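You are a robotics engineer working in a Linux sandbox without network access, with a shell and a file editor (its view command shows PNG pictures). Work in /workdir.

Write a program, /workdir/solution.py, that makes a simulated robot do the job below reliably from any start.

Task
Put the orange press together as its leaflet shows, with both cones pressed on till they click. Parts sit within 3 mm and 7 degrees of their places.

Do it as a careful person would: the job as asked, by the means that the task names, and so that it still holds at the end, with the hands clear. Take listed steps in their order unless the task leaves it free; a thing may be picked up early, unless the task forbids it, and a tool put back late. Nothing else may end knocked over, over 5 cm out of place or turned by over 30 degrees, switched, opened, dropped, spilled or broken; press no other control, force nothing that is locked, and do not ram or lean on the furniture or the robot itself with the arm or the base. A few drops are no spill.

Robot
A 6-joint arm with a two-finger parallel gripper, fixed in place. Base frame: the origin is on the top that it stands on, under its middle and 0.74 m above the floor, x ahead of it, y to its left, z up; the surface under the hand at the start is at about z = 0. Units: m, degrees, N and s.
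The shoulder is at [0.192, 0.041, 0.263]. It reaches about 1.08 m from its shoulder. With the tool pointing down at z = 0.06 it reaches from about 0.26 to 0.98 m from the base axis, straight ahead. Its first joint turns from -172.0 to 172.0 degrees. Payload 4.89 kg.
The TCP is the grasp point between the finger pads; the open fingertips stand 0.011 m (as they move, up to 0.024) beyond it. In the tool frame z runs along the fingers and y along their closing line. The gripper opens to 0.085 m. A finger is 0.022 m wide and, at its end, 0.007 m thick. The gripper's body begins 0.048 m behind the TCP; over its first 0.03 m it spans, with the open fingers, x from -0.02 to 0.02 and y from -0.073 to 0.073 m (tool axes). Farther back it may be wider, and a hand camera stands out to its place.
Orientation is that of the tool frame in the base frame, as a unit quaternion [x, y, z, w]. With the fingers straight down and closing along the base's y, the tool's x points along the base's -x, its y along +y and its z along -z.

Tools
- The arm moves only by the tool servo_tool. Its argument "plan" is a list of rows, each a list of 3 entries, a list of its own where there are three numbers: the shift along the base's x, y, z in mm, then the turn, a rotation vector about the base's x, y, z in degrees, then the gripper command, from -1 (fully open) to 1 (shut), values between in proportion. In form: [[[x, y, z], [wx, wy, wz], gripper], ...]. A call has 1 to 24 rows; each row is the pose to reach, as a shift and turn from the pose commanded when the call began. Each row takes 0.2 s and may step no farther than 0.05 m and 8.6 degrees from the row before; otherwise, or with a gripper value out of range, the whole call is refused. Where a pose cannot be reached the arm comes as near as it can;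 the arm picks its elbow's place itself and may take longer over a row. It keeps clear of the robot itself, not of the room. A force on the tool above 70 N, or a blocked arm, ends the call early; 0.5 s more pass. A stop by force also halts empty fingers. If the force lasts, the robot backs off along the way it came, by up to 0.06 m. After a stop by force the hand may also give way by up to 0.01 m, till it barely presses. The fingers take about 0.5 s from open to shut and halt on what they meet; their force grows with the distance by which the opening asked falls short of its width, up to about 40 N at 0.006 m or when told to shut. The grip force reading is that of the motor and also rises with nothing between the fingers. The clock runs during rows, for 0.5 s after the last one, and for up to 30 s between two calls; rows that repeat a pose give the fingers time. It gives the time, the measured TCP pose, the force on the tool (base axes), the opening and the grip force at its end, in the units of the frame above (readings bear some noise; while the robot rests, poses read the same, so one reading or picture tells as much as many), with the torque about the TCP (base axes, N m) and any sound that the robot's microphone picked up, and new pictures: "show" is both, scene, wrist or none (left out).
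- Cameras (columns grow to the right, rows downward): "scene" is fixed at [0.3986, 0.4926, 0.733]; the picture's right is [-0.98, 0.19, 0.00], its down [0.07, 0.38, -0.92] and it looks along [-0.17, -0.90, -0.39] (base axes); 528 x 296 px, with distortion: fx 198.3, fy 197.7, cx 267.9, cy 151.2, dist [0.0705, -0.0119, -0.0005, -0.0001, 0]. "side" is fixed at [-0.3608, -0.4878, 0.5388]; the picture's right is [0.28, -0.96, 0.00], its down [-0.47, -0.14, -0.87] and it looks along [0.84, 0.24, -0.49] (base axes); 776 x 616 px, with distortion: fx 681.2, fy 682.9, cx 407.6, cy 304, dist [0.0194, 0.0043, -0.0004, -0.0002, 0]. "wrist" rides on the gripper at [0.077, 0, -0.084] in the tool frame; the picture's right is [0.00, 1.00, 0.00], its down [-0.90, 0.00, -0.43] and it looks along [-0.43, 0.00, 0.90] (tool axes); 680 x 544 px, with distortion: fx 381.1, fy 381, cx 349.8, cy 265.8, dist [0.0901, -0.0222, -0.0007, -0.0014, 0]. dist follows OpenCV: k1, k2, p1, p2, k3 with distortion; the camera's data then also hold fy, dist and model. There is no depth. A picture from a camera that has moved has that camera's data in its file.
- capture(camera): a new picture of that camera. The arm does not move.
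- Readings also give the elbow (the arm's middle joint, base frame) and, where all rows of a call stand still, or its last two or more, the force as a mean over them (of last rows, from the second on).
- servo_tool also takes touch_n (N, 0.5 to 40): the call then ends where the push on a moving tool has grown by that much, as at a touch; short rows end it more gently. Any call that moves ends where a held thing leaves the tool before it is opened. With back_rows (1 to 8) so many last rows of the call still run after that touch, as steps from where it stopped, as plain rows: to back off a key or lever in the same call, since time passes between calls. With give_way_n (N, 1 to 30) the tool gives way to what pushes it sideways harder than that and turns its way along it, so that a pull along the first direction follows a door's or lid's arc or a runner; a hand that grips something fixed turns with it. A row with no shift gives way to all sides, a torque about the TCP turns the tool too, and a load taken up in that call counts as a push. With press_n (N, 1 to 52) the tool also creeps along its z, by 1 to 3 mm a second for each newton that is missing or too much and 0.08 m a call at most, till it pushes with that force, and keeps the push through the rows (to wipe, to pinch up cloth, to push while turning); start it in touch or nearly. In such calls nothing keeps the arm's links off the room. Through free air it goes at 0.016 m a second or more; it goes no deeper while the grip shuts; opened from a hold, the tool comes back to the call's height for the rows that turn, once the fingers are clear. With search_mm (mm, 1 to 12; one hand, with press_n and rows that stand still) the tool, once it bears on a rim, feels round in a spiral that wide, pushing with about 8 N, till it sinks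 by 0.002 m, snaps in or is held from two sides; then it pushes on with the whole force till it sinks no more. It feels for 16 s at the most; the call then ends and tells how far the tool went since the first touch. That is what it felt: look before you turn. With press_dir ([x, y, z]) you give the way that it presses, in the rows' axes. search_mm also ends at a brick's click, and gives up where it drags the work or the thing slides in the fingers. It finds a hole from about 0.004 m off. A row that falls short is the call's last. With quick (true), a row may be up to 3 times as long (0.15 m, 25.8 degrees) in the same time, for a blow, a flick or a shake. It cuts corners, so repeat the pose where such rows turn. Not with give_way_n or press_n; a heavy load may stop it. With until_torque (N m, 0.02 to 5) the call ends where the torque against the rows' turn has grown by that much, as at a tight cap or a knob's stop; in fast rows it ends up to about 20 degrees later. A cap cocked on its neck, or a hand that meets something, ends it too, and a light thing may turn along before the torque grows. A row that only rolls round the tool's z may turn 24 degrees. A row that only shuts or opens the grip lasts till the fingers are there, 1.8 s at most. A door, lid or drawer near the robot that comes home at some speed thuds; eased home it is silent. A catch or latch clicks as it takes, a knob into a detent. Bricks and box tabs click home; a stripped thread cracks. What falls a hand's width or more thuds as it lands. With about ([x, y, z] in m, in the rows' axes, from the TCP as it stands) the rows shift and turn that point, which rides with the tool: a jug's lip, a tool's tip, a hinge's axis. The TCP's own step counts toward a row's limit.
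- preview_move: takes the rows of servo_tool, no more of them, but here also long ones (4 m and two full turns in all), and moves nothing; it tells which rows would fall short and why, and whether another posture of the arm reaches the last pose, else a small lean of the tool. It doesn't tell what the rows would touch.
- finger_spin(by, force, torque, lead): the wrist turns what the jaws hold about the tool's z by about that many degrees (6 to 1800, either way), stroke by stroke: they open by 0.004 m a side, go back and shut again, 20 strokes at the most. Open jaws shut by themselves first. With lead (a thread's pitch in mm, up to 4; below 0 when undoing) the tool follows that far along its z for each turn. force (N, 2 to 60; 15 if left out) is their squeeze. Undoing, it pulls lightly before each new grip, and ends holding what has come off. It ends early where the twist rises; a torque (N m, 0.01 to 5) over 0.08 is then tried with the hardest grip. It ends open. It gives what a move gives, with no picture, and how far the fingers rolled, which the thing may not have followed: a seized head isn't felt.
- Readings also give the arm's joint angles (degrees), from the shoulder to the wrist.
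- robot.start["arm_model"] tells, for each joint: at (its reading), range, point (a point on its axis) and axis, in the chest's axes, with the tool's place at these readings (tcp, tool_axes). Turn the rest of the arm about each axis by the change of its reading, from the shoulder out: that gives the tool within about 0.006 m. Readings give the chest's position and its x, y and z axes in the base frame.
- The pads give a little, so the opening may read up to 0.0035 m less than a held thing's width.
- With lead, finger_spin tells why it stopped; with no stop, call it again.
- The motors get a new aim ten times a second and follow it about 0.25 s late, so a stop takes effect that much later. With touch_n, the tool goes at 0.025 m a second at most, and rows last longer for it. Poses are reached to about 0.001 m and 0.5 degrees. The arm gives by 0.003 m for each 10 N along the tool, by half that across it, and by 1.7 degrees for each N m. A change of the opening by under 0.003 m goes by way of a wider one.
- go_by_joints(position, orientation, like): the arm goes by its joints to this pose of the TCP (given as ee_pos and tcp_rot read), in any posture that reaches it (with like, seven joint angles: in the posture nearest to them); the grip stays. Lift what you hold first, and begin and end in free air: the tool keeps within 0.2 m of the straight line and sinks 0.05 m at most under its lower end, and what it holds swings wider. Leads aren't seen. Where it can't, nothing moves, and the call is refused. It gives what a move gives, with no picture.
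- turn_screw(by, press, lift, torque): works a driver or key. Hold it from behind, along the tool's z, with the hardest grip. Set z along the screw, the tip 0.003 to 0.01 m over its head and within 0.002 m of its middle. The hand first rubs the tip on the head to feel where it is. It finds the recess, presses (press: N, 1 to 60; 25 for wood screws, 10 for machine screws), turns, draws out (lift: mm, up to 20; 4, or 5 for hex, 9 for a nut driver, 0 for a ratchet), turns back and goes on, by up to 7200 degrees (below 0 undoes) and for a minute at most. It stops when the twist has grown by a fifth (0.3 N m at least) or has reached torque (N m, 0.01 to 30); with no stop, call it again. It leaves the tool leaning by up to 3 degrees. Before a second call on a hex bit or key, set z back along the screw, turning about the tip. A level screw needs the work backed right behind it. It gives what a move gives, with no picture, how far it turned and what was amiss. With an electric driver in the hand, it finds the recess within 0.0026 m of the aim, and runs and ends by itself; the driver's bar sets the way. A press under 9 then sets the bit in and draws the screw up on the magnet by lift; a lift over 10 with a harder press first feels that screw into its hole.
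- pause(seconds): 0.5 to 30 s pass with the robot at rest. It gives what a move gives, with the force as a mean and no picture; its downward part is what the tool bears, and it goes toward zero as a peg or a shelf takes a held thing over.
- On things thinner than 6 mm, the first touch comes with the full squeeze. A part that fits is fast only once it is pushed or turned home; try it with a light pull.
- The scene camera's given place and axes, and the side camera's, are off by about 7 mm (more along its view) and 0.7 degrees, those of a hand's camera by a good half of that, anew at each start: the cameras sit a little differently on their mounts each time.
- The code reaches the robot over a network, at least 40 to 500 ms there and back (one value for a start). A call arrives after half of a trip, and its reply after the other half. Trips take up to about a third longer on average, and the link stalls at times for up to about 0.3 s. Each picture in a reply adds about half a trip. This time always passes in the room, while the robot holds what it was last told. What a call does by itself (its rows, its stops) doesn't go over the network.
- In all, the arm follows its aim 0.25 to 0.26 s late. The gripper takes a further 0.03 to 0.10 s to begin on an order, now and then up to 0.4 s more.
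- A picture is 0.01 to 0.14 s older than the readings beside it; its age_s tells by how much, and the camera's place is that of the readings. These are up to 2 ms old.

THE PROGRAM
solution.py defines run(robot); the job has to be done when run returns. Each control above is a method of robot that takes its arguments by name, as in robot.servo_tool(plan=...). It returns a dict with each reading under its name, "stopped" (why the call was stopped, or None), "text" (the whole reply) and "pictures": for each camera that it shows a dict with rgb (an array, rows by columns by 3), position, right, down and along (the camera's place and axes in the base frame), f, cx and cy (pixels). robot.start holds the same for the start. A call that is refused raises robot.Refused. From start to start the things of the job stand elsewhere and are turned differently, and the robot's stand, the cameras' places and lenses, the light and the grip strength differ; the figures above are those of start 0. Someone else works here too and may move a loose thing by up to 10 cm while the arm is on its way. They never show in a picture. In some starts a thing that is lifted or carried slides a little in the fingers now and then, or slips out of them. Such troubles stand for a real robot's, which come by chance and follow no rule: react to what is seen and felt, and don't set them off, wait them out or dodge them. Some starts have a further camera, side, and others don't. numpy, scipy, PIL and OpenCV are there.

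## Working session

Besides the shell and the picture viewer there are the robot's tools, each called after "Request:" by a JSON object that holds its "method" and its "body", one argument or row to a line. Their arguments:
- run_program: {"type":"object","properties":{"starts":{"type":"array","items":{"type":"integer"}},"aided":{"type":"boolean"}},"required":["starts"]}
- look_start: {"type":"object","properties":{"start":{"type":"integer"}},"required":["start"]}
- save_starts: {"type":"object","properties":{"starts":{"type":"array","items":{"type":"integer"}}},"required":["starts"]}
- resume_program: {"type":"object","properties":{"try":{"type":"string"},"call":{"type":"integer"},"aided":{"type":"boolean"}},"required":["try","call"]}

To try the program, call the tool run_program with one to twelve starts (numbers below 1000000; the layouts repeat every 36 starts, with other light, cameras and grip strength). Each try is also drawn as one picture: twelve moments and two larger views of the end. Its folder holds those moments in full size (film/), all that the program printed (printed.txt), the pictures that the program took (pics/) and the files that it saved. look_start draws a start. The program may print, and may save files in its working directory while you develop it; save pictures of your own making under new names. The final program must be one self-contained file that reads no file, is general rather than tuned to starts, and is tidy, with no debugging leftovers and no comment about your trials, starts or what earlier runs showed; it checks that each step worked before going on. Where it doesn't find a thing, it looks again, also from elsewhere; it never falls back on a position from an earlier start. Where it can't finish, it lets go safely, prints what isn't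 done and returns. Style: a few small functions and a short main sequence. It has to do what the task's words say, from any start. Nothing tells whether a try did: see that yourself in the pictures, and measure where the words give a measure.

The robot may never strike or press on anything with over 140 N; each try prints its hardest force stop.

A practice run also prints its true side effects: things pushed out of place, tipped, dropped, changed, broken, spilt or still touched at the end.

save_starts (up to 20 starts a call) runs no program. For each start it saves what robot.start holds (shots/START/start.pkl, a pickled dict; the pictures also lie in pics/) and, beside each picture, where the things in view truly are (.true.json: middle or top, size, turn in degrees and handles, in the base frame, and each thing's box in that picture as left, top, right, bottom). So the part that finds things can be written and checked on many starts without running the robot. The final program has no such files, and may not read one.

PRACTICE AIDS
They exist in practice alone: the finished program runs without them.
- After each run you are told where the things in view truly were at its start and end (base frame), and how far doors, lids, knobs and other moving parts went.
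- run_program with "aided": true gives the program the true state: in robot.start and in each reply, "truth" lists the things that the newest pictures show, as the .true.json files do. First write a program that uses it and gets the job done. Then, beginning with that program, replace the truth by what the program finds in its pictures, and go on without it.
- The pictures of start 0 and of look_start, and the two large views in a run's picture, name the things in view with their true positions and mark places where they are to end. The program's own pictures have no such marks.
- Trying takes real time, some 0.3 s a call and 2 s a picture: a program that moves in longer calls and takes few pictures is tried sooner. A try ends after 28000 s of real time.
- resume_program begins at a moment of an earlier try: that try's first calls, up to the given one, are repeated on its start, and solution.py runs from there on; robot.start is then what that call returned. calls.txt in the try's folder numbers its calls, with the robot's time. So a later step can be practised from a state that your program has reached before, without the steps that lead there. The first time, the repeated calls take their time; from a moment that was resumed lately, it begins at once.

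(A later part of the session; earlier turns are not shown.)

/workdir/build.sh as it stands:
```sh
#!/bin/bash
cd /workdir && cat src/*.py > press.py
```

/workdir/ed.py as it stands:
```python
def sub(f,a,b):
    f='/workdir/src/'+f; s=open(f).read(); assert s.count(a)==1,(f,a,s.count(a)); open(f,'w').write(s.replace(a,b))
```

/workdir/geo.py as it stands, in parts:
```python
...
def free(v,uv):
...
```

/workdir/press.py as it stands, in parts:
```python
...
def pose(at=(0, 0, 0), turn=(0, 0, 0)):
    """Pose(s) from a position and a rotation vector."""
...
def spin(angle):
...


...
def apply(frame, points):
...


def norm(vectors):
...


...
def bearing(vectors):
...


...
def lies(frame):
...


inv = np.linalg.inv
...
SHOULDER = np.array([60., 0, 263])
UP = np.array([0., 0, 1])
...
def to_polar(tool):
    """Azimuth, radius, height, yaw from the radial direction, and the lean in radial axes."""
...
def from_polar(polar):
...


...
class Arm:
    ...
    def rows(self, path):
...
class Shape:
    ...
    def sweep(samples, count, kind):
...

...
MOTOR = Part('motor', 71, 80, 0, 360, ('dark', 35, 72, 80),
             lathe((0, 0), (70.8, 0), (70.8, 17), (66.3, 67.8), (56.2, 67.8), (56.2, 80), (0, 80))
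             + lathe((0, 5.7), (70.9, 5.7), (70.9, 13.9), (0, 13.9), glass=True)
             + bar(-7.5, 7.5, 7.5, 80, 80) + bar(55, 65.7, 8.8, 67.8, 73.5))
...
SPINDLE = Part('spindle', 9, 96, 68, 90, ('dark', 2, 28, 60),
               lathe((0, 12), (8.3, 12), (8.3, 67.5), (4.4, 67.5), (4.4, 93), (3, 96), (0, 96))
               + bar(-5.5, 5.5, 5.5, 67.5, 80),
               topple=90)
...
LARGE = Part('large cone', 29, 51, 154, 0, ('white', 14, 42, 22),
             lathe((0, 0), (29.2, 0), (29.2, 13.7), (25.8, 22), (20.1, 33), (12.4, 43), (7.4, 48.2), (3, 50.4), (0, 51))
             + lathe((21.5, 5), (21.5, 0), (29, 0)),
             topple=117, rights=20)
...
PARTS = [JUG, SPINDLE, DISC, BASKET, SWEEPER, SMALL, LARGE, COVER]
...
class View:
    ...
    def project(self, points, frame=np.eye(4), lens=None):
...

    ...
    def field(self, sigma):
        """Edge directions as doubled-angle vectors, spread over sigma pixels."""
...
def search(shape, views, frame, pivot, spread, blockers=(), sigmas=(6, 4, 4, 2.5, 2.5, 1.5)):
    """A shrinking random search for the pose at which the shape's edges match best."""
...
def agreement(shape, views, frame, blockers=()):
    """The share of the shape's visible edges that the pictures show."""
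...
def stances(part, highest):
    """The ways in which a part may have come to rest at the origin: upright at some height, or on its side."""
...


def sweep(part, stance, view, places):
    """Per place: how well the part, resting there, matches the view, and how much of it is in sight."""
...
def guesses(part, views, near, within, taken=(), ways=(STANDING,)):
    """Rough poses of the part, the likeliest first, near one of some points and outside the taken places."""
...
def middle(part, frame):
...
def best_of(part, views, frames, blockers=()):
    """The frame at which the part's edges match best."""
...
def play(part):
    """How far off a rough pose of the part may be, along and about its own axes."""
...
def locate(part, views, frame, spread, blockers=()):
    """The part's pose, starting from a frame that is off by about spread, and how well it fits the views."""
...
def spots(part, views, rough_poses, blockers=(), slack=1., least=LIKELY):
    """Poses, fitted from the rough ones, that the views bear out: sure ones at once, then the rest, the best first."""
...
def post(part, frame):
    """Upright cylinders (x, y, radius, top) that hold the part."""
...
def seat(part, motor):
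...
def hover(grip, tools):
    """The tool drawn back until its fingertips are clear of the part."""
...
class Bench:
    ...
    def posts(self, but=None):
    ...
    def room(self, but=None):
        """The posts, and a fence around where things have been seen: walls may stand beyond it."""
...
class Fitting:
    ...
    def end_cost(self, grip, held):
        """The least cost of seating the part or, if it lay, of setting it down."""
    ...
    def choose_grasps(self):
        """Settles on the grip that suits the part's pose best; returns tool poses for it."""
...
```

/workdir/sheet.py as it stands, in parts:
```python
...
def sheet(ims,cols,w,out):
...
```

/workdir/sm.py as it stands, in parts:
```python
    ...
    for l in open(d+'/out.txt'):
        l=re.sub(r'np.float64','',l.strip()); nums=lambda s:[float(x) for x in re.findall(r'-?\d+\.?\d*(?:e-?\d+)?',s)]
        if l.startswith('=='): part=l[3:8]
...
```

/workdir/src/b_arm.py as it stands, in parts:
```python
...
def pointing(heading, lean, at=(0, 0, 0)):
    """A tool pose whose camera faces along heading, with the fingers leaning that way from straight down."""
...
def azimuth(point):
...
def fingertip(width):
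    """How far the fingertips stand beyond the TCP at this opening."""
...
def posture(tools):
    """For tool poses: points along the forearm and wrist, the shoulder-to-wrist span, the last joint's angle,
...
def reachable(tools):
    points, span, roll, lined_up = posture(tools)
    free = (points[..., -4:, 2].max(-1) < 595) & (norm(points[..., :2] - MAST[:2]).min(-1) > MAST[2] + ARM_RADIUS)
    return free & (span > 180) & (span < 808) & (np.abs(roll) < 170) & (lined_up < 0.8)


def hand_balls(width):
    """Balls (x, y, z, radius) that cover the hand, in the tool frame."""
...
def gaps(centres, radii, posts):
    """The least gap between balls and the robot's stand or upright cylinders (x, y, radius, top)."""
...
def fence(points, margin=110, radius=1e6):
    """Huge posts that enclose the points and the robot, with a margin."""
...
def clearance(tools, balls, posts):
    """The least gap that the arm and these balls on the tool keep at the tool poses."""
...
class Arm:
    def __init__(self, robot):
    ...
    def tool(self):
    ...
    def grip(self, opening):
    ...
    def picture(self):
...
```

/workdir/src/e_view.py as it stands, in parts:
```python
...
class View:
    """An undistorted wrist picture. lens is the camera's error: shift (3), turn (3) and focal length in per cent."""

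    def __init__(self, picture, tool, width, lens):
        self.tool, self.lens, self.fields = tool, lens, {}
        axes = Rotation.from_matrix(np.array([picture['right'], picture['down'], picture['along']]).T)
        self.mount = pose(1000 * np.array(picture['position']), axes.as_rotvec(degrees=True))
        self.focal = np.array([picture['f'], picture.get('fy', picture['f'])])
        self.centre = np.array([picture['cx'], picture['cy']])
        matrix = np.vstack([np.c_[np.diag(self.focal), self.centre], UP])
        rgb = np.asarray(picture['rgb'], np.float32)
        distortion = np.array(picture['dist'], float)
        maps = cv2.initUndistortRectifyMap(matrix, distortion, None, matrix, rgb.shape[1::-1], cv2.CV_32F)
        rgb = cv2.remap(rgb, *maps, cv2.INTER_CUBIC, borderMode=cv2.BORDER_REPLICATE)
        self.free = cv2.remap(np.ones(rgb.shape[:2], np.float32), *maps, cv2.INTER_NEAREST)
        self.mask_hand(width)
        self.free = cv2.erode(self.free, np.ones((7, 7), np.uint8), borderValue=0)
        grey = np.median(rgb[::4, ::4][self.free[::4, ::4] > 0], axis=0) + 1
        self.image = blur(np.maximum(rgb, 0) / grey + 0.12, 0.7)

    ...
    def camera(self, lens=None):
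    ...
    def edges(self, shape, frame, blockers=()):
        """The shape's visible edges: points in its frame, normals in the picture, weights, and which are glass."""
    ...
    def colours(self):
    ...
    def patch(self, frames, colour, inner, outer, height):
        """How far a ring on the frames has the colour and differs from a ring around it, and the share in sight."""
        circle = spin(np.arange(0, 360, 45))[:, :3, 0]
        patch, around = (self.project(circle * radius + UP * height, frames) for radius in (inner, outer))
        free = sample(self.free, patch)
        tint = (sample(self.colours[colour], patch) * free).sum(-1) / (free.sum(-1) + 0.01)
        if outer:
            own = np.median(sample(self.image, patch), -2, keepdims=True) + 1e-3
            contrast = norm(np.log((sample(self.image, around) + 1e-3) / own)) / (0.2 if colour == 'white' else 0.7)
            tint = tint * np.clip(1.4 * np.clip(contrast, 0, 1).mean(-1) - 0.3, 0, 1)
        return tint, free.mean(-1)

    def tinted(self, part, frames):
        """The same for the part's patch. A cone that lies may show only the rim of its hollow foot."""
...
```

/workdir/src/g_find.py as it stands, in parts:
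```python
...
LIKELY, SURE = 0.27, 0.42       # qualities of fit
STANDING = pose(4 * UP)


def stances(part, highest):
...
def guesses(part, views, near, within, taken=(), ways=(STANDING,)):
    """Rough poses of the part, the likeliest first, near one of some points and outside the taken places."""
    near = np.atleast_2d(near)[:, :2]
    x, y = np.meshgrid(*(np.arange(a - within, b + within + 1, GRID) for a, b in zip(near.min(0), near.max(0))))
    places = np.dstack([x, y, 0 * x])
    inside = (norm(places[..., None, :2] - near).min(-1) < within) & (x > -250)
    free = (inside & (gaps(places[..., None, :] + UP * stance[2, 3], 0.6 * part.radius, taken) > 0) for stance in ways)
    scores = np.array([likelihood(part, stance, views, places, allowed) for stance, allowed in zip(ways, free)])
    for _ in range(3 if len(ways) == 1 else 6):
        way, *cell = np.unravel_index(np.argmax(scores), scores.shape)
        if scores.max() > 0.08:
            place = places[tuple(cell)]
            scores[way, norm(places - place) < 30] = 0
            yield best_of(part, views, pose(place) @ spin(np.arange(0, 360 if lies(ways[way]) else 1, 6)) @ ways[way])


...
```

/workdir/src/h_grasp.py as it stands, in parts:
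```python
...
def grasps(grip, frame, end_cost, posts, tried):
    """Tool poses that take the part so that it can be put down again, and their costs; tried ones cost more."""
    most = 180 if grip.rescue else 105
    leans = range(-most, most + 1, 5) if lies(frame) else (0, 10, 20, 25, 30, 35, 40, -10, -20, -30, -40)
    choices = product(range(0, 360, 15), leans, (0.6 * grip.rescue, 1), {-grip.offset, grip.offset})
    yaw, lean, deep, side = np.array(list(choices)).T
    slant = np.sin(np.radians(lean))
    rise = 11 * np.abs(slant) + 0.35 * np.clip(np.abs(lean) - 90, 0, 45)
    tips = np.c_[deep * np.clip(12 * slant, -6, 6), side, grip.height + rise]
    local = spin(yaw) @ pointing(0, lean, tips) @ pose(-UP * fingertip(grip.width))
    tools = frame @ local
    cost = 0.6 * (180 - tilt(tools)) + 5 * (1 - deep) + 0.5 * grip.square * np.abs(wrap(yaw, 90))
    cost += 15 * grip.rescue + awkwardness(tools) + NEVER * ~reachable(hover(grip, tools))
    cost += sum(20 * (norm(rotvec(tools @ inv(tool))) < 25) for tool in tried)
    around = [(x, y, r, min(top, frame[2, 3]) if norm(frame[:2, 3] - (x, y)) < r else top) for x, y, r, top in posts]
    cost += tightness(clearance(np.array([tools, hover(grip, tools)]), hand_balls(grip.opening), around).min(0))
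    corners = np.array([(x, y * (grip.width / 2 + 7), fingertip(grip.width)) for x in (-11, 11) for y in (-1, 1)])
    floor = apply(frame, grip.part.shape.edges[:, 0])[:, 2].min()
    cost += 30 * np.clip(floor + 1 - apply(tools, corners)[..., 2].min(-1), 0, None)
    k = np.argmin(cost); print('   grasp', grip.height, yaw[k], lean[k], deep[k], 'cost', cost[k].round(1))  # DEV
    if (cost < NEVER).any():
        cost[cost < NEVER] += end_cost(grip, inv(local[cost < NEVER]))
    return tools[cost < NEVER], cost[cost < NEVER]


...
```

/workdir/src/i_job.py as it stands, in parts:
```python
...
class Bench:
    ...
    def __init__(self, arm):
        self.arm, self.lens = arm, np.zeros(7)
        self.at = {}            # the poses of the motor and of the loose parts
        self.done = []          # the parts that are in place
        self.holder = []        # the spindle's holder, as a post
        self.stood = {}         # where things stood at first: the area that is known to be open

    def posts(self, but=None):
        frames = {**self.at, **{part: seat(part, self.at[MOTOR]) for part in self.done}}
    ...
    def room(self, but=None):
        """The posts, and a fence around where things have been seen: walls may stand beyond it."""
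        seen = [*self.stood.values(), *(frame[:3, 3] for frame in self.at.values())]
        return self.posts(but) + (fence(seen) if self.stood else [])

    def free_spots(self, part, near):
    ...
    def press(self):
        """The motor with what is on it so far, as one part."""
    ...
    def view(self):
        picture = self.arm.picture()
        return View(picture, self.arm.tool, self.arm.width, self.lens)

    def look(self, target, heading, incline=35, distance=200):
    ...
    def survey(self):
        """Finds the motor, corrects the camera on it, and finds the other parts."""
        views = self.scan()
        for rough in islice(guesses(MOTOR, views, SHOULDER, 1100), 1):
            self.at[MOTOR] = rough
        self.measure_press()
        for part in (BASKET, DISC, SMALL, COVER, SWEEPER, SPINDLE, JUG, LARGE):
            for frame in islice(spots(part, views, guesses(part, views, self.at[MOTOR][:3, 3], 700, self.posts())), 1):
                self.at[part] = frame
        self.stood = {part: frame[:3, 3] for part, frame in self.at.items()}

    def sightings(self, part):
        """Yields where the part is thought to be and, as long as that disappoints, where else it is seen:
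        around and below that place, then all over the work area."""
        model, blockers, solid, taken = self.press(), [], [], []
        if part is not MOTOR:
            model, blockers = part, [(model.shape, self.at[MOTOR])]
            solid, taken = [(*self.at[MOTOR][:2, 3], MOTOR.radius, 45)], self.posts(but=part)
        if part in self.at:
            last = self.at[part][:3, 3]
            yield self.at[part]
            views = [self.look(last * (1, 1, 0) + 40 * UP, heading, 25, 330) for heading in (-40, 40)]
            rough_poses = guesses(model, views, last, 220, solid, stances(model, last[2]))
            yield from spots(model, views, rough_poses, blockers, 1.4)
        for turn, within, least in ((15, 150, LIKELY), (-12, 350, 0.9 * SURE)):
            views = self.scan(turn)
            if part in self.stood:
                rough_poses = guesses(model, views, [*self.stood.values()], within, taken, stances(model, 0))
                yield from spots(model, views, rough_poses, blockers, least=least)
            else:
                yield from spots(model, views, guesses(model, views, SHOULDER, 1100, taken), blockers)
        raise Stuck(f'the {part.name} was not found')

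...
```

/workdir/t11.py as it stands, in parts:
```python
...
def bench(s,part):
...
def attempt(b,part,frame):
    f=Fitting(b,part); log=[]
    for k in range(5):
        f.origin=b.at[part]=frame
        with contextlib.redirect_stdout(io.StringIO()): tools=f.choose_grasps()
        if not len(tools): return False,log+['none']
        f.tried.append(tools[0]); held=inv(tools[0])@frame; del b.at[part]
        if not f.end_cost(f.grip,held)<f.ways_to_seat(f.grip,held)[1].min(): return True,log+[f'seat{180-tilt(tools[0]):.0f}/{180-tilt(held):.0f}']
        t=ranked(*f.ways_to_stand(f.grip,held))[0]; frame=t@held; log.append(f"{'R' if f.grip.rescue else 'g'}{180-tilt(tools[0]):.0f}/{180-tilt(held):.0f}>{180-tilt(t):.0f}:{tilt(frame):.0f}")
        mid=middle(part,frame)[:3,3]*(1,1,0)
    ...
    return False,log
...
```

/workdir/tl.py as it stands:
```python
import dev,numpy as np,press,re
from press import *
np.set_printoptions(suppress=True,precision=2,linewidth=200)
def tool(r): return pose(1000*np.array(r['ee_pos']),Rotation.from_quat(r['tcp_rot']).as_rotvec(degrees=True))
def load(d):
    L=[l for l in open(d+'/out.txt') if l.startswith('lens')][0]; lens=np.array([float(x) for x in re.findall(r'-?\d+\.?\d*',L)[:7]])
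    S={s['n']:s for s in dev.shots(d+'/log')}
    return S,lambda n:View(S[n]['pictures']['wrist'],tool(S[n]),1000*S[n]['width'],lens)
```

Request:
{"method": "run_program", "body": {
  "starts": [165,166,168,170,172,174]
}}

```text
start 165: the program ran to its end; ended at 637 s after 341 calls; force stops 0; side effects: none; picture: runs/035_start165/film.png
truly, at the start (base frame, m): press motor middle [0.529, -0.287, 0.04], turned -93.0 degrees; juice jug middle [0.708, -0.265, 0.044], turned 84.0 degrees; drive spindle middle [0.374, -0.244, 0.056], turned 179.0 degrees; pulp disc middle [0.91, -0.372, 0.019], turned -135.0 degrees; strainer basket middle [0.262, -0.447, 0.027], turned 53.0 degrees; pulp sweeper middle [0.504, -0.503, 0.013], turned 0.0 degrees; dust cover middle [0.194, -0.256, 0.053], turned 179.0 degrees; small cone middle [0.074, -0.402, 0.021], turned 176.0 degrees; large cone middle [0.956, -0.202, 0.03], turned 111.0 degrees; parts board middle [0.273, -0.327, 0.016], turned 179.0 degrees
truly, at the end (base frame, m): press motor middle [0.529, -0.287, 0.04], turned -93.0 degrees; juice jug middle [0.528, -0.306, 0.104], turned -93.0 degrees; drive spindle middle [0.529, -0.287, 0.116], turned 177.0 degrees; pulp disc middle [0.529, -0.287, 0.123], turned -153.0 degrees; strainer basket middle [0.529, -0.287, 0.136], turned 80.0 degrees; pulp sweeper middle [0.529, -0.287, 0.137], turned -3.0 degrees; dust cover middle [0.53, -0.287, 0.188], turned -155.0 degrees; small cone middle [0.529, -0.287, 0.171], turned -161.0 degrees; large cone middle [0.529, -0.287, 0.179], turned -24.0 degrees; parts board middle [0.273, -0.327, 0.016], turned 179.0 degrees

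start 166: the program ran to its end; ended at 575 s after 286 calls; force stops 0; side effects: none; picture: runs/035_start166/film.png
truly, at the start (base frame, m): press motor middle [0.53, -0.334, 0.04], turned 180.0 degrees; juice jug middle [0.761, -0.22, 0.044], turned -87.0 degrees; drive spindle middle [0.363, -0.237, 0.056], turned -176.0 degrees; pulp disc middle [0.877, -0.402, 0.019], turned -178.0 degrees; strainer basket middle [0.349, -0.389, 0.027], turned -176.0 degrees; pulp sweeper middle [0.712, -0.413, 0.021], turned -158.0 degrees; dust cover middle [0.184, -0.266, 0.053], turned -176.0 degrees; small cone middle [0.151, -0.427, 0.029], turned 11.0 degrees; large cone middle [0.927, -0.285, 0.034], turned 144.0 degrees
truly, at the end (base frame, m): press motor middle [0.53, -0.334, 0.04], turned -180.0 degrees; juice jug middle [0.512, -0.334, 0.104], turned 180.0 degrees; drive spindle middle [0.53, -0.334, 0.116], turned -180.0 degrees; pulp disc middle [0.53, -0.334, 0.123], turned 180.0 degrees; strainer basket middle [0.53, -0.335, 0.136], turned -146.0 degrees; pulp sweeper middle [0.531, -0.334, 0.137], turned 180.0 degrees; dust cover middle [0.53, -0.334, 0.188], turned -146.0 degrees; small cone middle [0.53, -0.334, 0.171], turned 41.0 degrees; large cone middle [0.53, -0.334, 0.179], turned 114.0 degrees; parts board middle [0.269, -0.329, 0.016], turned -176.0 degrees

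start 168: the program ran to its end; ended at 562 s after 293 calls; force stops 0; side effects: none; picture: runs/035_start168/film.png
truly, at the start (base frame, m): press motor middle [0.53, -0.334, 0.04], turned 180.0 degrees; juice jug middle [0.739, -0.159, 0.044], turned 93.0 degrees; drive spindle middle [0.381, -0.29, 0.056], turned 178.0 degrees; pulp disc middle [0.936, -0.335, 0.019], turned 47.0 degrees; strainer basket middle [0.443, -0.55, 0.024], turned 170.0 degrees; pulp sweeper middle [0.692, -0.346, 0.021], turned -79.0 degrees; dust cover middle [0.201, -0.3, 0.053], turned 178.0 degrees; small cone middle [0.163, -0.488, 0.029], turned -64.0 degrees; large cone middle [0.908, -0.201, 0.034], turned -106.0 degrees; parts board middle [0.78, -0.315, 0.004], turned 180.0 degrees
truly, at the end (base frame, m): press motor middle [0.53, -0.334, 0.04], turned 180.0 degrees; juice jug middle [0.512, -0.334, 0.104], turned 180.0 degrees; drive spindle middle [0.53, -0.334, 0.116], turned 179.0 degrees; pulp disc middle [0.53, -0.334, 0.123], turned 29.0 degrees; strainer basket middle [0.531, -0.335, 0.136], turned -160.0 degrees; pulp sweeper middle [0.531, -0.334, 0.137], turned -91.0 degrees; dust cover middle [0.53, -0.335, 0.188], turned -152.0 degrees; small cone middle [0.53, -0.334, 0.171], turned -34.0 degrees; large cone middle [0.53, -0.334, 0.179], turned -136.0 degrees; parts board middle [0.279, -0.372, 0.016], turned 178.0 degrees

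start 170: the program ran to its end; ended at 540 s after 290 calls; force stops 0; side effects: none; picture: runs/035_start170/film.png
truly, at the start (base frame, m): press motor middle [0.531, -0.321, 0.04], turned -175.0 degrees; juice jug middle [0.741, -0.181, 0.044], turned 12.0 degrees; drive spindle middle [0.375, -0.249, 0.056], turned -180.0 degrees; pulp disc middle [0.88, -0.406, 0.019], turned 176.0 degrees; strainer basket middle [0.347, -0.457, 0.027], turned -82.0 degrees; pulp sweeper middle [0.715, -0.4, 0.021], turned -164.0 degrees; dust cover middle [0.195, -0.264, 0.053], turned -180.0 degrees; small cone middle [0.159, -0.564, 0.021], turned -155.0 degrees; large cone middle [0.925, -0.212, 0.034], turned 20.0 degrees
truly, at the end (base frame, m): press motor middle [0.531, -0.321, 0.04], turned -175.0 degrees; juice jug middle [0.513, -0.323, 0.104], turned -175.0 degrees; drive spindle middle [0.531, -0.321, 0.116], turned -175.0 degrees; pulp disc middle [0.531, -0.321, 0.123], turned 155.0 degrees; strainer basket middle [0.532, -0.321, 0.136], turned -47.0 degrees; pulp sweeper middle [0.53, -0.322, 0.137], turned -175.0 degrees; dust cover middle [0.531, -0.321, 0.188], turned -145.0 degrees; small cone middle [0.531, -0.321, 0.171], turned -120.0 degrees; large cone middle [0.531, -0.321, 0.179], turned -4.0 degrees; parts board middle [0.275, -0.334, 0.016], turned -180.0 degrees

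start 172: the program ran to its end; ended at 363 s after 214 calls; force stops 0; side effects: none; picture: runs/035_start172/film.png
truly, at the start (base frame, m): press motor middle [0.523, -0.353, 0.04], turned 179.0 degrees; juice jug middle [0.644, -0.167, 0.041], turned 0.0 degrees; drive spindle middle [0.363, -0.272, 0.056], turned -179.0 degrees; pulp disc middle [0.963, -0.374, 0.016], turned -10.0 degrees; strainer basket middle [0.331, -0.491, 0.027], turned -15.0 degrees; pulp sweeper middle [0.708, -0.413, 0.021], turned -159.0 degrees; dust cover middle [0.184, -0.29, 0.053], turned -179.0 degrees; small cone middle [0.117, -0.49, 0.029], turned -71.0 degrees; large cone middle [0.838, -0.188, 0.034], turned 119.0 degrees; parts board middle [0.265, -0.358, 0.016], turned -179.0 degrees
truly, at the end (base frame, m): press motor middle [0.523, -0.353, 0.04], turned 179.0 degrees; juice jug middle [0.505, -0.353, 0.104], turned 179.0 degrees; drive spindle middle [0.523, -0.354, 0.116], turned 180.0 degrees; pulp disc middle [1.057, -0.392, 0.011], turned -14.0 degrees; strainer basket middle [0.331, -0.491, 0.027], turned -15.0 degrees; pulp sweeper middle [0.708, -0.413, 0.021], turned -159.0 degrees; dust cover middle [0.184, -0.29, 0.053], turned -179.0 degrees; small cone middle [0.117, -0.49, 0.029], turned -71.0 degrees; large cone middle [0.838, -0.188, 0.034], turned 119.0 degrees; parts board middle [0.265, -0.358, 0.016], turned -179.0 degrees

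start 174: the program ran to its end; ended at 621 s after 310 calls; force stops 0; side effects: none; picture: runs/035_start174/film.png
truly, at the start (base frame, m): press motor middle [0.538, -0.33, 0.04], turned -173.0 degrees; juice jug middle [0.728, -0.229, 0.044], turned -107.0 degrees; drive spindle middle [0.373, -0.297, 0.056], turned 175.0 degrees; pulp disc middle [0.883, -0.413, 0.019], turned 179.0 degrees; strainer basket middle [0.159, -0.459, 0.027], turned 170.0 degrees; pulp sweeper middle [0.718, -0.417, 0.021], turned -161.0 degrees; dust cover middle [0.274, -0.246, 0.053], turned 172.0 degrees; small cone middle [0.442, -0.15, 0.021], turned -150.0 degrees; large cone middle [0.912, -0.134, 0.026], turned -177.0 degrees; parts board middle [0.265, -0.372, 0.016], turned 175.0 degrees
truly, at the end (base frame, m): press motor middle [0.538, -0.33, 0.04], turned -173.0 degrees; juice jug middle [0.52, -0.332, 0.104], turned -173.0 degrees; drive spindle middle [0.537, -0.33, 0.116], turned -174.0 degrees; pulp disc middle [0.538, -0.329, 0.123], turned 157.0 degrees; strainer basket middle [0.538, -0.329, 0.136], turned -153.0 degrees; pulp sweeper middle [0.537, -0.33, 0.137], turned -173.0 degrees; dust cover middle [0.274, -0.246, 0.053], turned 172.0 degrees; small cone middle [0.537, -0.33, 0.171], turned -168.0 degrees; large cone middle [0.608, -0.404, 0.021], turned 132.0 degrees; parts board middle [0.265, -0.372, 0.016], turned 175.0 degrees
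```

```bash
cd /workdir && python3 sm.py runs/035*
```

```text
035_start165 real 1181 cpu 86 worst 1.1/0.9 ['small:slid4/9q0.51', 'large:the fingers are empty.', 'large:slid1/6q0.47', 'cover:slid0/7q0.44'] lowq ['large0.0']
035_start166 real 1143 cpu 70 worst 1.4/1.2 ['spind:slid4/13q0.3', 'small:slid3/7q0.53', 'cover:slid0/6q0.44'] lowq []
035_start168 real 1118 cpu 71 worst 1.3/0.6 ['large:slid6/4q0.44'] lowq []
035_start170 real 1122 cpu 69 worst 0.9/0.9 ['small:slid3/7q0.54'] lowq []
035_start172 real 695 cpu 75 worst 1.4/0.5 ['pulp :the pulp disc has moved.', 'pulp :the hand cannot get there.', 'pulp :the hand cannot get there.', 'pulp :the hand cannot get there.', 'pulp :the hand cannot get there.', 'pulp :the hand cannot get there.', 'pulp :the hand cannot get there.', 'pulp :the hand cannot get there.', 'pulp :the hand cannot get there.', 'pulp :the hand cannot get there.', 'pulp :the hand cannot get there.', 'pulp :the hand cannot get there.', 'Stopped: the pulp disc could not be put on. Not in place: pulp disc, basket, sweeper, smal'] lowq ['pulp 0.0']
035_start174 real 1163 cpu 156 worst 1.4/0.9 ['small:slid3/7q0.51', 'large:the fingers are empty.', 'Stopped: the large cone was not found. Not in place: large cone, cover'] lowq ['large0.03']
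```

```bash
cd /workdir && sed -n '/== large/,$p' runs/035_start174/out.txt | sed 's/np.float64//g' | cut -c1-130; sed -n '/== pulp/,$p' runs/035_start172/out.txt | sed 's/np.float64//g' | cut -c1-130 | head -12; python3 - <<'E'
import cv2,sheet,dev
from tl import *
S,V=load('runs/035_start174'); ns=[n for n in S if S[n]['tag']=='large cone']; print(ns)
p=np.array([[608,-404,21.]]); ims=[]
for n in ns[3:]:
    v=V(n); px=v.project(p)[0]
    if 20<px[0]<660 and 20<px[1]<520:
        im=S[n]['pictures']['wrist']['rgb'][:,:,::-1].copy(); cv2.circle(im,tuple(px.astype(int)),40,(0,0,255),1); cv2.putText(im,str(n),(10,40),0,1.3,(0,0,255),2); ims.append(im)
sheet.sheet(ims[:8],4,340,'a.png')
E
```

```text
== large cone 411.2
  measured [ 913.1 -134.     0.6] 0.9 -0.0 [0.65 0.57]
   grasp 2.5 345.0 0.0 1.0 cost 0.6
  hover 0.62
  refit [ 0.1 -0.   0. ] 1.2
  at grasp [ 0.1 -1.   0.3] None
  width 57.5
Trying again: the fingers are empty.
  measured [ 601.3 -332.6  237. ] 2.6 -19.2 [0.05 0.03]
   spot large cone [ 619. -403.   37.] [ 613.3 -409.5   30.4] 120.6 0.16
   spot large cone [ 604. -270.   37.] [ 604.1 -278.3   17.4] 111.4 0.19
   spot large cone [ 670. -495.   37.] [ 662.5 -497.5   41.4] 121.1 0.21
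   spot large cone [ 606. -409.   18.] [ 606.1 -412.3   15. ] 9.9 0.21
   spot large cone [ 434. -229.   37.] [ 439.6 -221.3   54.2] 112.7 0.21
   spot large cone [ 736. -264.  228.] [ 740.7 -277.1  221.1] 25.0 0.11
   spot large cone [ 926. -493.   37.] [ 933.9 -493.4   39.6] 119.2 0.25
   spot large cone [ 727. -497.   37.] [ 728.4 -500.9   32.6] 101.6 0.2
   spot large cone [ 860. -497.   37.] [ 862.1 -495.7   36.1] 108.2 0.18
   spot large cone [ 654. -558.   37.] [ 647.6 -557.9   48. ] 128.2 0.14
   spot large cone [ 747. -521.   37.] [ 744.6 -509.7   20.4] 104.0 0.22
   spot large cone [ 955. -510.   37.] [ 953.2 -501.6   29.7] 118.5 0.22
   spot large cone [ 774. -498.   37.] [ 780.3 -491.7   41.1] 121.2 0.18
   spot large cone [ 654. -708.   37.] [ 661.5 -706.2   40. ] 108.3 0.19
   spot large cone [254. 109.  37.] [266.1 121.   26.2] 113.0 0.13
   spot large cone [ 587. -717.   37.] [ 585.9 -716.2   34.2] 114.5 0.13
   spot large cone [ 957. -517.   37.] [ 952.4 -512.9   33.1] 103.8 0.2
   spot large cone [1199. -151.   37.] [1200.9 -150.8   34.5] 115.5 0.28
Stopped: the large cone was not found. Not in place: large cone, cover
real 1163 cpu 156
== pulp disc 200.7
  measured [ 961.3 -374.2    6. ] 5.8 20.1 [0.55 0.54]
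   grasp 5.5 330.0 25.0 1.0 cost 11.9
  hover 0.07
Trying again: the pulp disc has moved.
  measured [ 953.4 -366.5    0.3] 9.9 24.5 [0.   0.05]
   spot pulp disc [1051. -394.    4.] [1056.3 -392.4    0.4] 0.1 0.48
  measured [1056.  -392.3   -0. ] 0.1 16.2 [0.55 0.53]
   grasp 5.5 300.0 20.0 1.0 cost 2032.2
Trying again: the hand cannot get there.
  measured [1056.  -392.3    0.1] 0.1 16.2 [0.55 0.53]
   grasp 5.5 300.0 20.0 1.0 cost 2032.2
[232, 235, 238, 251, 254, 257, 261, 263, 265, 267, 269, 271, 273, 275, 277, 279, 281, 283, 285, 287, 289, 291, 293, 295, 297, 299, 301, 303, 305, 307, 309]
```

View /workdir/a.png

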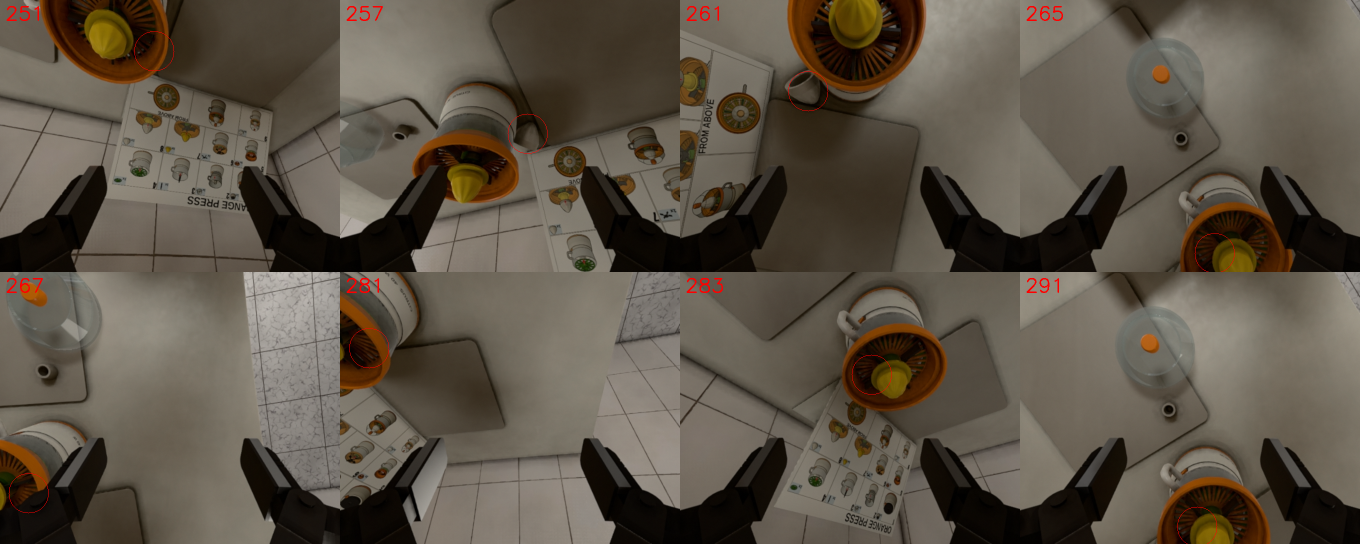

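```bash
cd /workdir && python3 - <<'E'
from ed import sub
sub('h_grasp.py',"""    most = 180 if grip.rescue else 105
    leans = range(-most, most + 1, 5) if lies(frame) else (0, 10, 20, 25, 30, 35, 40, -10, -20, -30, -40)
    choices = product(range(0, 360, 15), leans, (0.6 * grip.rescue, 1), {-grip.offset, grip.offset})
""","""    most = 180 if grip.rescue else 105 if lies(frame) else 60
    leans = range(-most, most + 1, 5)
    choices = product(range(0, 360, 15), leans, (0.6 * grip.rescue, 1), {-grip.offset, grip.offset})
""")
E
./build.sh; cat > t13.py <<'E'
"""Offline: feasibility of grasps for parts moved by up to 100 mm."""
from t11 import *
rng=np.random.default_rng(int(sys.argv[1])); bad=0; n=0; hi=[]
for k in range(int(sys.argv[2])):
    s=int(rng.integers(36)); part=[p for p in PARTS if p is not SPINDLE][k%7]
    try: b=bench(s,part); o=b.stood[part]
    except KeyError: continue
    for _ in range(200):
        a=rng.uniform(0,6.3); at=(o+rng.uniform(70,100)*np.array([np.cos(a),np.sin(a),0]))*(1,1,0)
        if gaps(at[None]+UP*10,part.radius+8,b.posts(but=part))>0 and at[0]+part.radius<1130 and at[1]-part.radius>-620: break
    else: continue
    f=Fitting(b,part); f.origin=b.at[part]=pose(at)@spin(rng.uniform(0,360)); n+=1
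    o=io.StringIO()
    with contextlib.redirect_stdout(o): tools=f.choose_grasps()
    c=float(o.getvalue().split()[-1])
    if not len(tools) or c>80: bad+=not len(tools); print(s,part.name[:6],at[:2].round(),'r',norm(at[:2]-SHOULDER[:2]).round(),'az',azimuth(at).round(),'gap',gaps(at[None]+UP*10,0,b.posts(but=part)).round(),len(tools),o.getvalue().strip())
print(bad,n)
E
export OMP_NUM_THREADS=1 OPENBLAS_NUM_THREADS=1; (timeout 500 python3 -u t13.py 0 280 > o1.txt 2>&1 &) ; timeout 500 python3 -u t13.py 1 280 > o2.txt 2>&1; sleep 10; cat o1.txt o2.txt
```

```text
5 large  [1049. -368.] r 1056.0 az -20.0 gap 490.0 0 grasp 2.5 30.0 30.0 1.0 cost 1027.9
1 280
5 large  [1055. -364.] r 1060.0 az -20.0 gap 496.0 0 grasp 2.5 330.0 35.0 1.0 cost 1030.2
0 large  [1016. -408.] r 1039.0 az -23.0 gap 417.0 0 grasp 2.5 120.0 35.0 0.0 cost 1089.2
2 280
```

```bash
cd /workdir && cat > t.py <<'E'
from t11 import *
np.set_printoptions(suppress=True,precision=1,linewidth=200)
b=bench(5,LARGE); f=Fitting(b,LARGE); fr=f.origin=b.at[LARGE]=pose((1049,-368,0)); g=f.grips[0]
for lean in range(25,61,5):
    t=pointing(azimuth(fr[:3,3]),lean,fr[:3,3]+UP*(g.height+11*np.sin(np.radians(lean))))@pose(-UP*fingertip(g.width))
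    print(lean,posture(t)[1].round(),reachable(t),reachable(hover(g,t)),clearance(t,hand_balls(g.opening),[]).round(),clearance(t,hand_balls(g.opening),b.room(but=LARGE)).round(),clearance(hover(g,t),hand_balls(g.opening),b.room(but=LARGE)).round(),f.end_cost(g,inv(t)@fr).round())
E
python3 t.py
```

```text
25 847.0 False False 30.0 25.0 56.0 0.0
30 832.0 False True 29.0 14.0 59.0 0.0
35 819.0 False True 23.0 3.0 62.0 0.0
40 809.0 False True 12.0 12.0 64.0 0.0
45 801.0 True True 1.0 1.0 45.0 0.0
50 796.0 True True -10.0 -10.0 26.0 5.0
55 794.0 True True -22.0 -22.0 9.0 10.0
60 795.0 True True -33.0 -33.0 -7.0 15.0
```

```bash
cd /workdir && cat > solution.py <<'E'
import sys,re; sys.path.insert(0,'/workdir')
from press import *
def run(robot):
    arm=Arm(robot); p0=to_polar(arm.tool)
    for z,yaw,lean in ((30,0,40),(30,160,48),(100,0,20),(200,0,0),(30,-160,48)):
        rs=np.arange(700,1150,1.); P=np.array([[-20,r,z,yaw,0,-lean] for r in rs]); sp=posture(from_polar(P))[1]
        Q=[P[np.argmin(abs(sp-s))] for s in range(802,820)]
        path=from_polar(np.array([*np.linspace(p0,Q[0]-[0,100,0,0,0,0],7)[1:],*Q]))
        t=robot.preview_move(plan=arm.rows(path))['text']
        m=re.search(r'short: row (\d+)',t); print(z,yaw,lean,(802+int(m[1])-7,Q[max(0,int(m[1])-7)][1],posture(path[-1])[2].round(),t[t.index('(row'):][:90]) if m else t)
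E
```

```text
(no output)
```

Request:
{"method": "run_program", "body": {
  "starts": [0]
}}

```text
start 0: the program ran to its end; ended at 2 s after 5 calls; force stops 0; side effects: none; picture: runs/036_start0/film.png
truly, at the start (base frame, m): press motor middle [0.53, -0.334, 0.04], turned 180.0 degrees; juice jug middle [0.752, -0.166, 0.042], turned 76.0 degrees; drive spindle middle [0.375, -0.249, 0.056], turned 180.0 degrees; pulp disc middle [0.873, -0.407, 0.019], turned -179.0 degrees; strainer basket middle [0.337, -0.455, 0.027], turned 155.0 degrees; pulp sweeper middle [0.701, -0.375, 0.021], turned 68.0 degrees; dust cover middle [0.195, -0.264, 0.053], turned 180.0 degrees; small cone middle [0.122, -0.504, 0.025], turned 80.0 degrees; large cone middle [1.056, -0.326, 0.026], turned -35.0 degrees; parts board middle [0.275, -0.334, 0.016], turned 180.0 degrees
truly, at the end (base frame, m): press motor middle [0.53, -0.334, 0.04], turned 180.0 degrees; juice jug middle [0.752, -0.166, 0.042], turned 76.0 degrees; drive spindle middle [0.375, -0.249, 0.056], turned 180.0 degrees; pulp disc middle [0.873, -0.407, 0.019], turned -179.0 degrees; strainer basket middle [0.337, -0.455, 0.027], turned 155.0 degrees; pulp sweeper middle [0.701, -0.375, 0.021], turned 68.0 degrees; dust cover middle [0.195, -0.264, 0.053], turned 180.0 degrees; small cone middle [0.122, -0.504, 0.025], turned 80.0 degrees; large cone middle [1.056, -0.326, 0.026], turned -35.0 degrees; parts board middle [0.275, -0.334, 0.016], turned 180.0 degrees
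30 0 40 every row is in reach
30 160 48 every row is in reach
100 0 20 every row is in reach
200 0 0 every row is in reach
30 -160 48 every row is in reach
```

```bash
cd /workdir && python3 - <<'E'
from ed import sub
sub('b_arm.py',"(span < 808)","(span < 815)")
sub('e_view.py','''    def __init__(self, picture, tool, width, lens):
        self.tool, self.lens, self.fields = tool, lens, {}
''','''    def __init__(self, picture, tool, width, lens, screens):
        self.tool, self.lens, self.screens, self.fields = tool, lens, screens, {}
''')
sub('e_view.py','''    """An undistorted wrist picture. lens is the camera's error: shift (3), turn (3) and focal length in per cent."""
''','''    """An undistorted wrist picture. lens is the camera's error: shift (3), turn (3) and focal length in per cent.
    screens are posts that hide what is behind them."""
''')
sub('e_view.py','''        return tint, free.mean(-1)
''','''        return tint, free.mean(-1) * ~self.screened(apply(frames, UP[None] * height))

    def screened(self, points):
        rays = points + np.linspace(0, 0.8, 12)[:, None] * (self.camera()[:3, 3] - points)
        return (gaps(rays, 0, self.screens) < 0) & (gaps(points, 0, self.screens) > 0)
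''')
sub('i_job.py','''        return View(picture, self.arm.tool, self.arm.width, self.lens)
''','''        screens = [p for part in self.done for p in post(part, seat(part, self.at[MOTOR]))]
        return View(picture, self.arm.tool, self.arm.width, self.lens, screens)
''')
s=open('tl.py').read().replace("lambda n:View(S[n]['pictures']['wrist'],tool(S[n]),1000*S[n]['width'],lens)","lambda n,sc=():View(S[n]['pictures']['wrist'],tool(S[n]),1000*S[n]['width'],lens,sc)"); open('tl.py','w').write(s)
E
./build.sh; cat > t14.py <<'E'
from tl import *
from t11 import bench
S,V=load('runs/035_start174'); b=bench(30,LARGE); b.at[MOTOR]=pose((537.5,-330,0))@spin(-173); del b.at[LARGE]
sc=[p for part in b.done for p in post(part, seat(part, b.at[MOTOR]))]; bl=[(b.press().shape,b.at[MOTOR])]
views=[V(n,sc) for n in (257,261)]
print('near'); list(spots(LARGE,views,guesses(LARGE,views,np.array([601,-332,237.]),220,[(537,-330,71,45)],stances(LARGE,237)),bl,1.4))
views=[V(n,sc) for n in range(263,286,2)]
print('scan'); list(spots(LARGE,views,guesses(LARGE,views,[*b.stood.values()],150,b.posts(),stances(LARGE,0)),bl))
v=V(261,sc); fr=pose((608,-404,0))@spin(np.arange(0,360,6))@stances(LARGE,0)[-1]; f=best_of(LARGE,[v],fr,bl); f,q=locate(LARGE,[v],f,play(LARGE),bl); print(f[:3,3],f[:3,2],q,agreement(LARGE.shape,[v],f,bl),v.tinted(LARGE,f))
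im=np.clip(v.image*110,0,255).astype(np.uint8)[:,:,::-1].copy(); c=v.project(middle(LARGE,f)[None,:3,3])[0].astype(int); big=cv2.resize(im,None,fx=4,fy=4); a=big.copy()
for p in v.project(v.edges(LARGE.shape,f,bl)[0],f): cv2.circle(big,tuple((4*p+2).astype(int)),1,(0,0,255),-1)
m=cv2.resize(v.colours['white']*255,None,fx=4,fy=4); sl=np.s_[4*c[1]-240:4*c[1]+240,4*c[0]-240:4*c[0]+240]
cv2.imwrite('a.png',np.hstack([a[sl],big[sl],np.dstack([m[sl]]*3)]))
E
python3 t14.py
```

```text
near
   spot large cone [ 615. -405.   37.] [ 613.9 -409.7   30.1] 119.2 0.1
   spot large cone [ 606. -407.   18.] [ 606.4 -412.5   15.2] 10.7 0.2
   spot large cone [ 606. -269.   37.] [ 604.9 -276.5   21.3] 113.5 0.19
   spot large cone [ 664. -498.   37.] [ 673.7 -499.9   46. ] 140.5 0.19
   spot large cone [ 429. -226.   37.] [ 439.3 -221.2   54.1] 112.7 0.26
   spot large cone [ 433. -253.   37.] [ 421.5 -247.7   21.2] 98.8 0.17
scan
   spot large cone [ 922. -489.   37.] [ 930.4 -491.2   42. ] 119.2 0.18
   spot large cone [ 750. -517.   37.] [ 744.4 -517.3   40.7] 105.8 0.41
   spot large cone [ 860. -497.   37.] [ 861.9 -495.7   36.3] 107.1 0.18
   spot large cone [ 725. -500.   37.] [ 725.8 -499.6   33.1] 101.8 0.2
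   spot large cone [ 955. -510.   37.] [ 952.5 -501.3   30.4] 119.6 0.22
   spot large cone [ 658. -558.   37.] [ 648.7 -558.8   47. ] 128.3 0.15
[ 592.97 -415.67   38.87] [ 0.64  0.51 -0.58] 0.6376817579267987 0.6376817579267987 (np.float32(0.9987515), np.float32(1.0))
```

View /workdir/a.png

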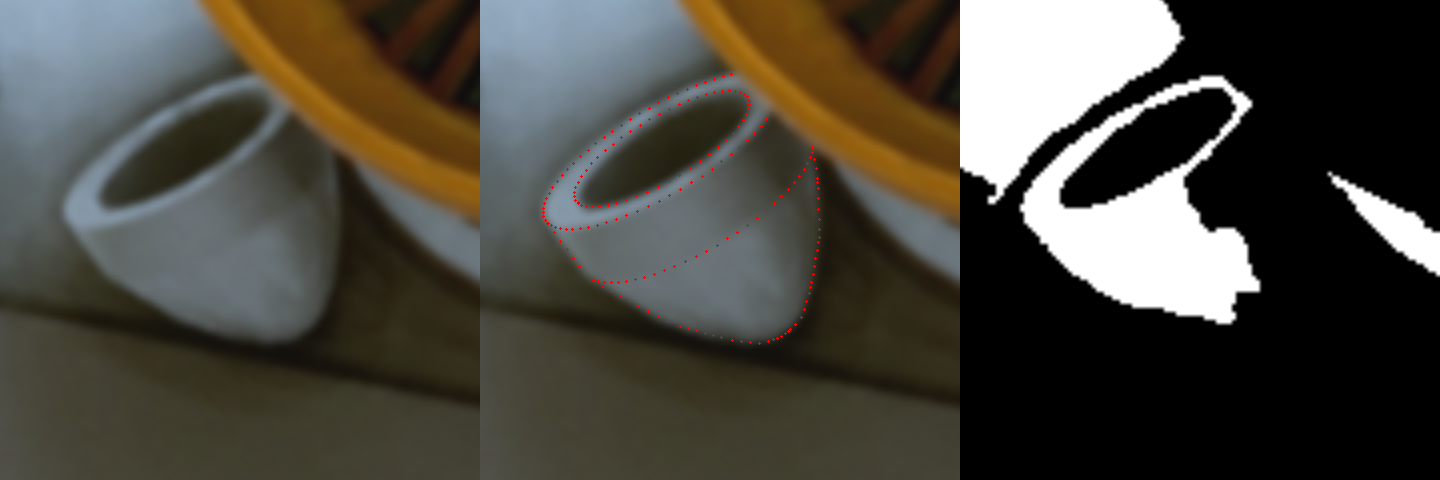

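```bash
cd /workdir && python3 - <<'E'
from ed import sub
sub('g_find.py',"""            yield best_of(part, views, pose(place) @ spin(np.arange(0, 360 if lies(ways[way]) else 1, 6)) @ ways[way])
""","""            frames = [pose(place + (dx, dy, 0)) @ spin(yaw) @ ways[way] for dx, dy, yaw in TUMBLES]
            yield best_of(part, views, frames) if lies(ways[way]) else pose(place) @ ways[way]
""")
sub('g_find.py',"STANDING = pose(4 * UP)\n","STANDING = pose(4 * UP)\nTUMBLES = list(product((-10, -5, 0, 5, 10), (-10, -5, 0, 5, 10), range(0, 360, 10)))    # x, y, yaw\n")
sub('i_job.py',"""            views = [self.look(last * (1, 1, 0) + 40 * UP, heading, 25, 330) for heading in (-40, 40)]
            rough_poses = guesses(model, views, last, 220, solid, stances(model, last[2]))
            yield from spots(model, views, rough_poses, blockers, 1.4)
""","""            views = []
            for headings in ((-40, 40), (125, -125)):
                views += [self.look(last * (1, 1, 0) + 40 * UP, heading, 25, 330) for heading in headings]
                rough_poses = guesses(model, views, last, 220, solid, stances(model, last[2]))
                yield from spots(model, views, rough_poses, blockers, 1.4)
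""")
sub('i_job.py',"""        self.stood = {}         # where things stood at first: the area that is known to be open
""","""        self.stood = {}         # where things stood at first: the area that is known to be open
        self.met = {}           # where things were last measured
""")
sub('i_job.py',"""        seen = [*self.stood.values(), *(frame[:3, 3] for frame in self.at.values())]
        return self.posts(but) + (fence(seen) if self.stood else [])
""","""        return self.posts(but) + (fence([*self.stood.values(), *self.met.values()]) if self.stood else [])
""")
sub('i_job.py',"""                self.at[part] = frame
                return views
""","""                self.at[part], self.met[part] = frame, frame[:3, 3]
                return views
""")
s=open('t11.py').read().replace("f.origin=b.at[part]=frame\n","f.origin=b.at[part]=frame; b.met[part]=frame[:3,3]\n"); open('t11.py','w').write(s)
s=open('t13.py').read().replace("; n+=1\n","; n+=1; b.met[part]=at\n"); open('t13.py','w').write(s)
E
./build.sh; export OMP_NUM_THREADS=1; time python3 t14.py
```

```text
near
   spot large cone [ 616. -407.   37.] [ 613.9 -409.8   30.8] 120.2 0.1
   spot large cone [ 606. -407.   18.] [ 606.4 -412.5   15.2] 10.7 0.2
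   spot large cone [ 603. -272.   37.] [ 604.  -278.4   16.9] 111.0 0.2
   spot large cone [ 661. -500.   37.] [ 660.2 -494.7   43.7] 114.2 0.19
   spot large cone [ 428. -226.   37.] [ 438.5 -220.1   54. ] 115.1 0.18
   spot large cone [ 434. -243.   37.] [ 424.7 -248.7   25.3] 103.8 0.18
scan
   spot large cone [ 931. -496.   37.] [ 938.3 -489.1   47.1] 117.4 0.23
   spot large cone [ 754. -516.   37.] [ 744.  -516.8   41.1] 105.8 0.42
   spot large cone [ 865. -497.   37.] [ 861.2 -493.9   38.1] 109.6 0.19
   spot large cone [ 720. -497.   37.] [ 723.  -497.7   36.8] 103.3 0.18
   spot large cone [ 954. -502.   37.] [ 954.9 -500.8   35.5] 115.0 0.16
   spot large cone [ 647. -530.   37.] [ 644.1 -530.7   36.6] 112.1 0.12
[ 592.97 -415.67   38.87] [ 0.64  0.51 -0.58] 0.6376817579267987 0.6376817579267987 (np.float32(0.9987515), np.float32(1.0))
real	1m52.984s
user	1m52.811s
sys	0m0.296s
```

```bash
cd /workdir && cat > t15.py <<'E'
exec(open('t14.py').read().split("print('near')")[0])
T=pose((592.97,-415.67,38.87))@spin(bearing(np.array([.64,.51])))@pose(turn=(0,125,0))
for v in views: print(v.camera()[:3,3].round(),agreement(LARGE.shape,[v],T,bl),v.tinted(LARGE,T))
st=stances(LARGE,0)[-1]; print(st[:3,3],apply(T,UP[None]*22))
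x,y=np.meshgrid(np.arange(580,636,5.),np.arange(-430,-384,5.)); P=np.dstack([x,y,0*x])
for v in views:
    s,w=sweep(LARGE,st,v,P.reshape(-1,3)); print((100*s*(w>0)).reshape(x.shape).round().astype(int))
ims=[]
for v in views:
    im=np.clip(v.image*110,0,255).astype(np.uint8)[:,:,::-1].copy(); c=v.project(middle(LARGE,T)[None,:3,3])[0].astype(int); big=cv2.resize(im,None,fx=3,fy=3)
    for p in v.project(v.edges(LARGE.shape,T,bl)[0],T): cv2.circle(big,tuple((3*p+1).astype(int)),1,(0,0,255),-1)
    sl=np.s_[3*c[1]-180:3*c[1]+180,3*c[0]-180:3*c[0]+180]; ims+=[big[sl],cv2.cvtColor(cv2.resize((norm(v.field(0))*255).astype(np.uint8),None,fx=3,fy=3),cv2.COLOR_GRAY2BGR)[sl]]
cv2.imwrite('a.png',np.hstack(ims))
E
OMP_NUM_THREADS=1 python3 t15.py
```

```text
[ 698. -139.  314.] 0.3593908293827542 (np.float32(0.697031), np.float32(1.0))
[ 645. -309.  373.] 0.6409103182478694 (np.float32(0.87390757), np.float32(1.0))
[-19.6    0.    36.98] [[ 607.06 -404.44   26.25]]
[[12  6  7 10 13 17 22 18 15 16 10  4]
 [ 9  8 11 15 20 24 24 26 27 19 15 11]
 [ 0  8 16 21 29 29 34 31 29 22 18 12]
 [ 0  9 26 28 31 36 29 25 23 21 18 14]
 [ 0  8 29 32 29 39 25 26 20 20 18 10]
 [ 0  0 17 35 36 28 25 33 20 10 11  9]
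 [ 0  0 12 33 35 23 33 21 11 15  0  9]
 [ 0  0  0 21 28 31 37 23  0 12  5  4]
 [ 8  0  0 14 21 15 23  0  0 13  5  3]
 [ 9  9  0 13 12 14 16 10  0  0  4  0]]
[[11 14 14 14 13 13 12  9 10  3  3  2]
 [19 21 24 25 21 20 16 14 16  6  5  3]
 [16 28 28 30 27 26 31 20 21 14  7  0]
 [15 27 39 29 26 34 36 25 21 11  7  7]
 [ 8 22 17 35 35 27 30 22 15  9  6  7]
 [ 5 10 15 21 34 37 35 20 11 13  6  5]
 [ 2  4  9 17 20 19 25 16 12  9  4  5]
 [ 0  3  0  9 13 16 21 14  0  6  2  0]
 [ 0  0  0  0 14 15 21 12  9  4  5  4]
 [ 0  0  0  0  9 10 12  8  0  0  2  2]]
```

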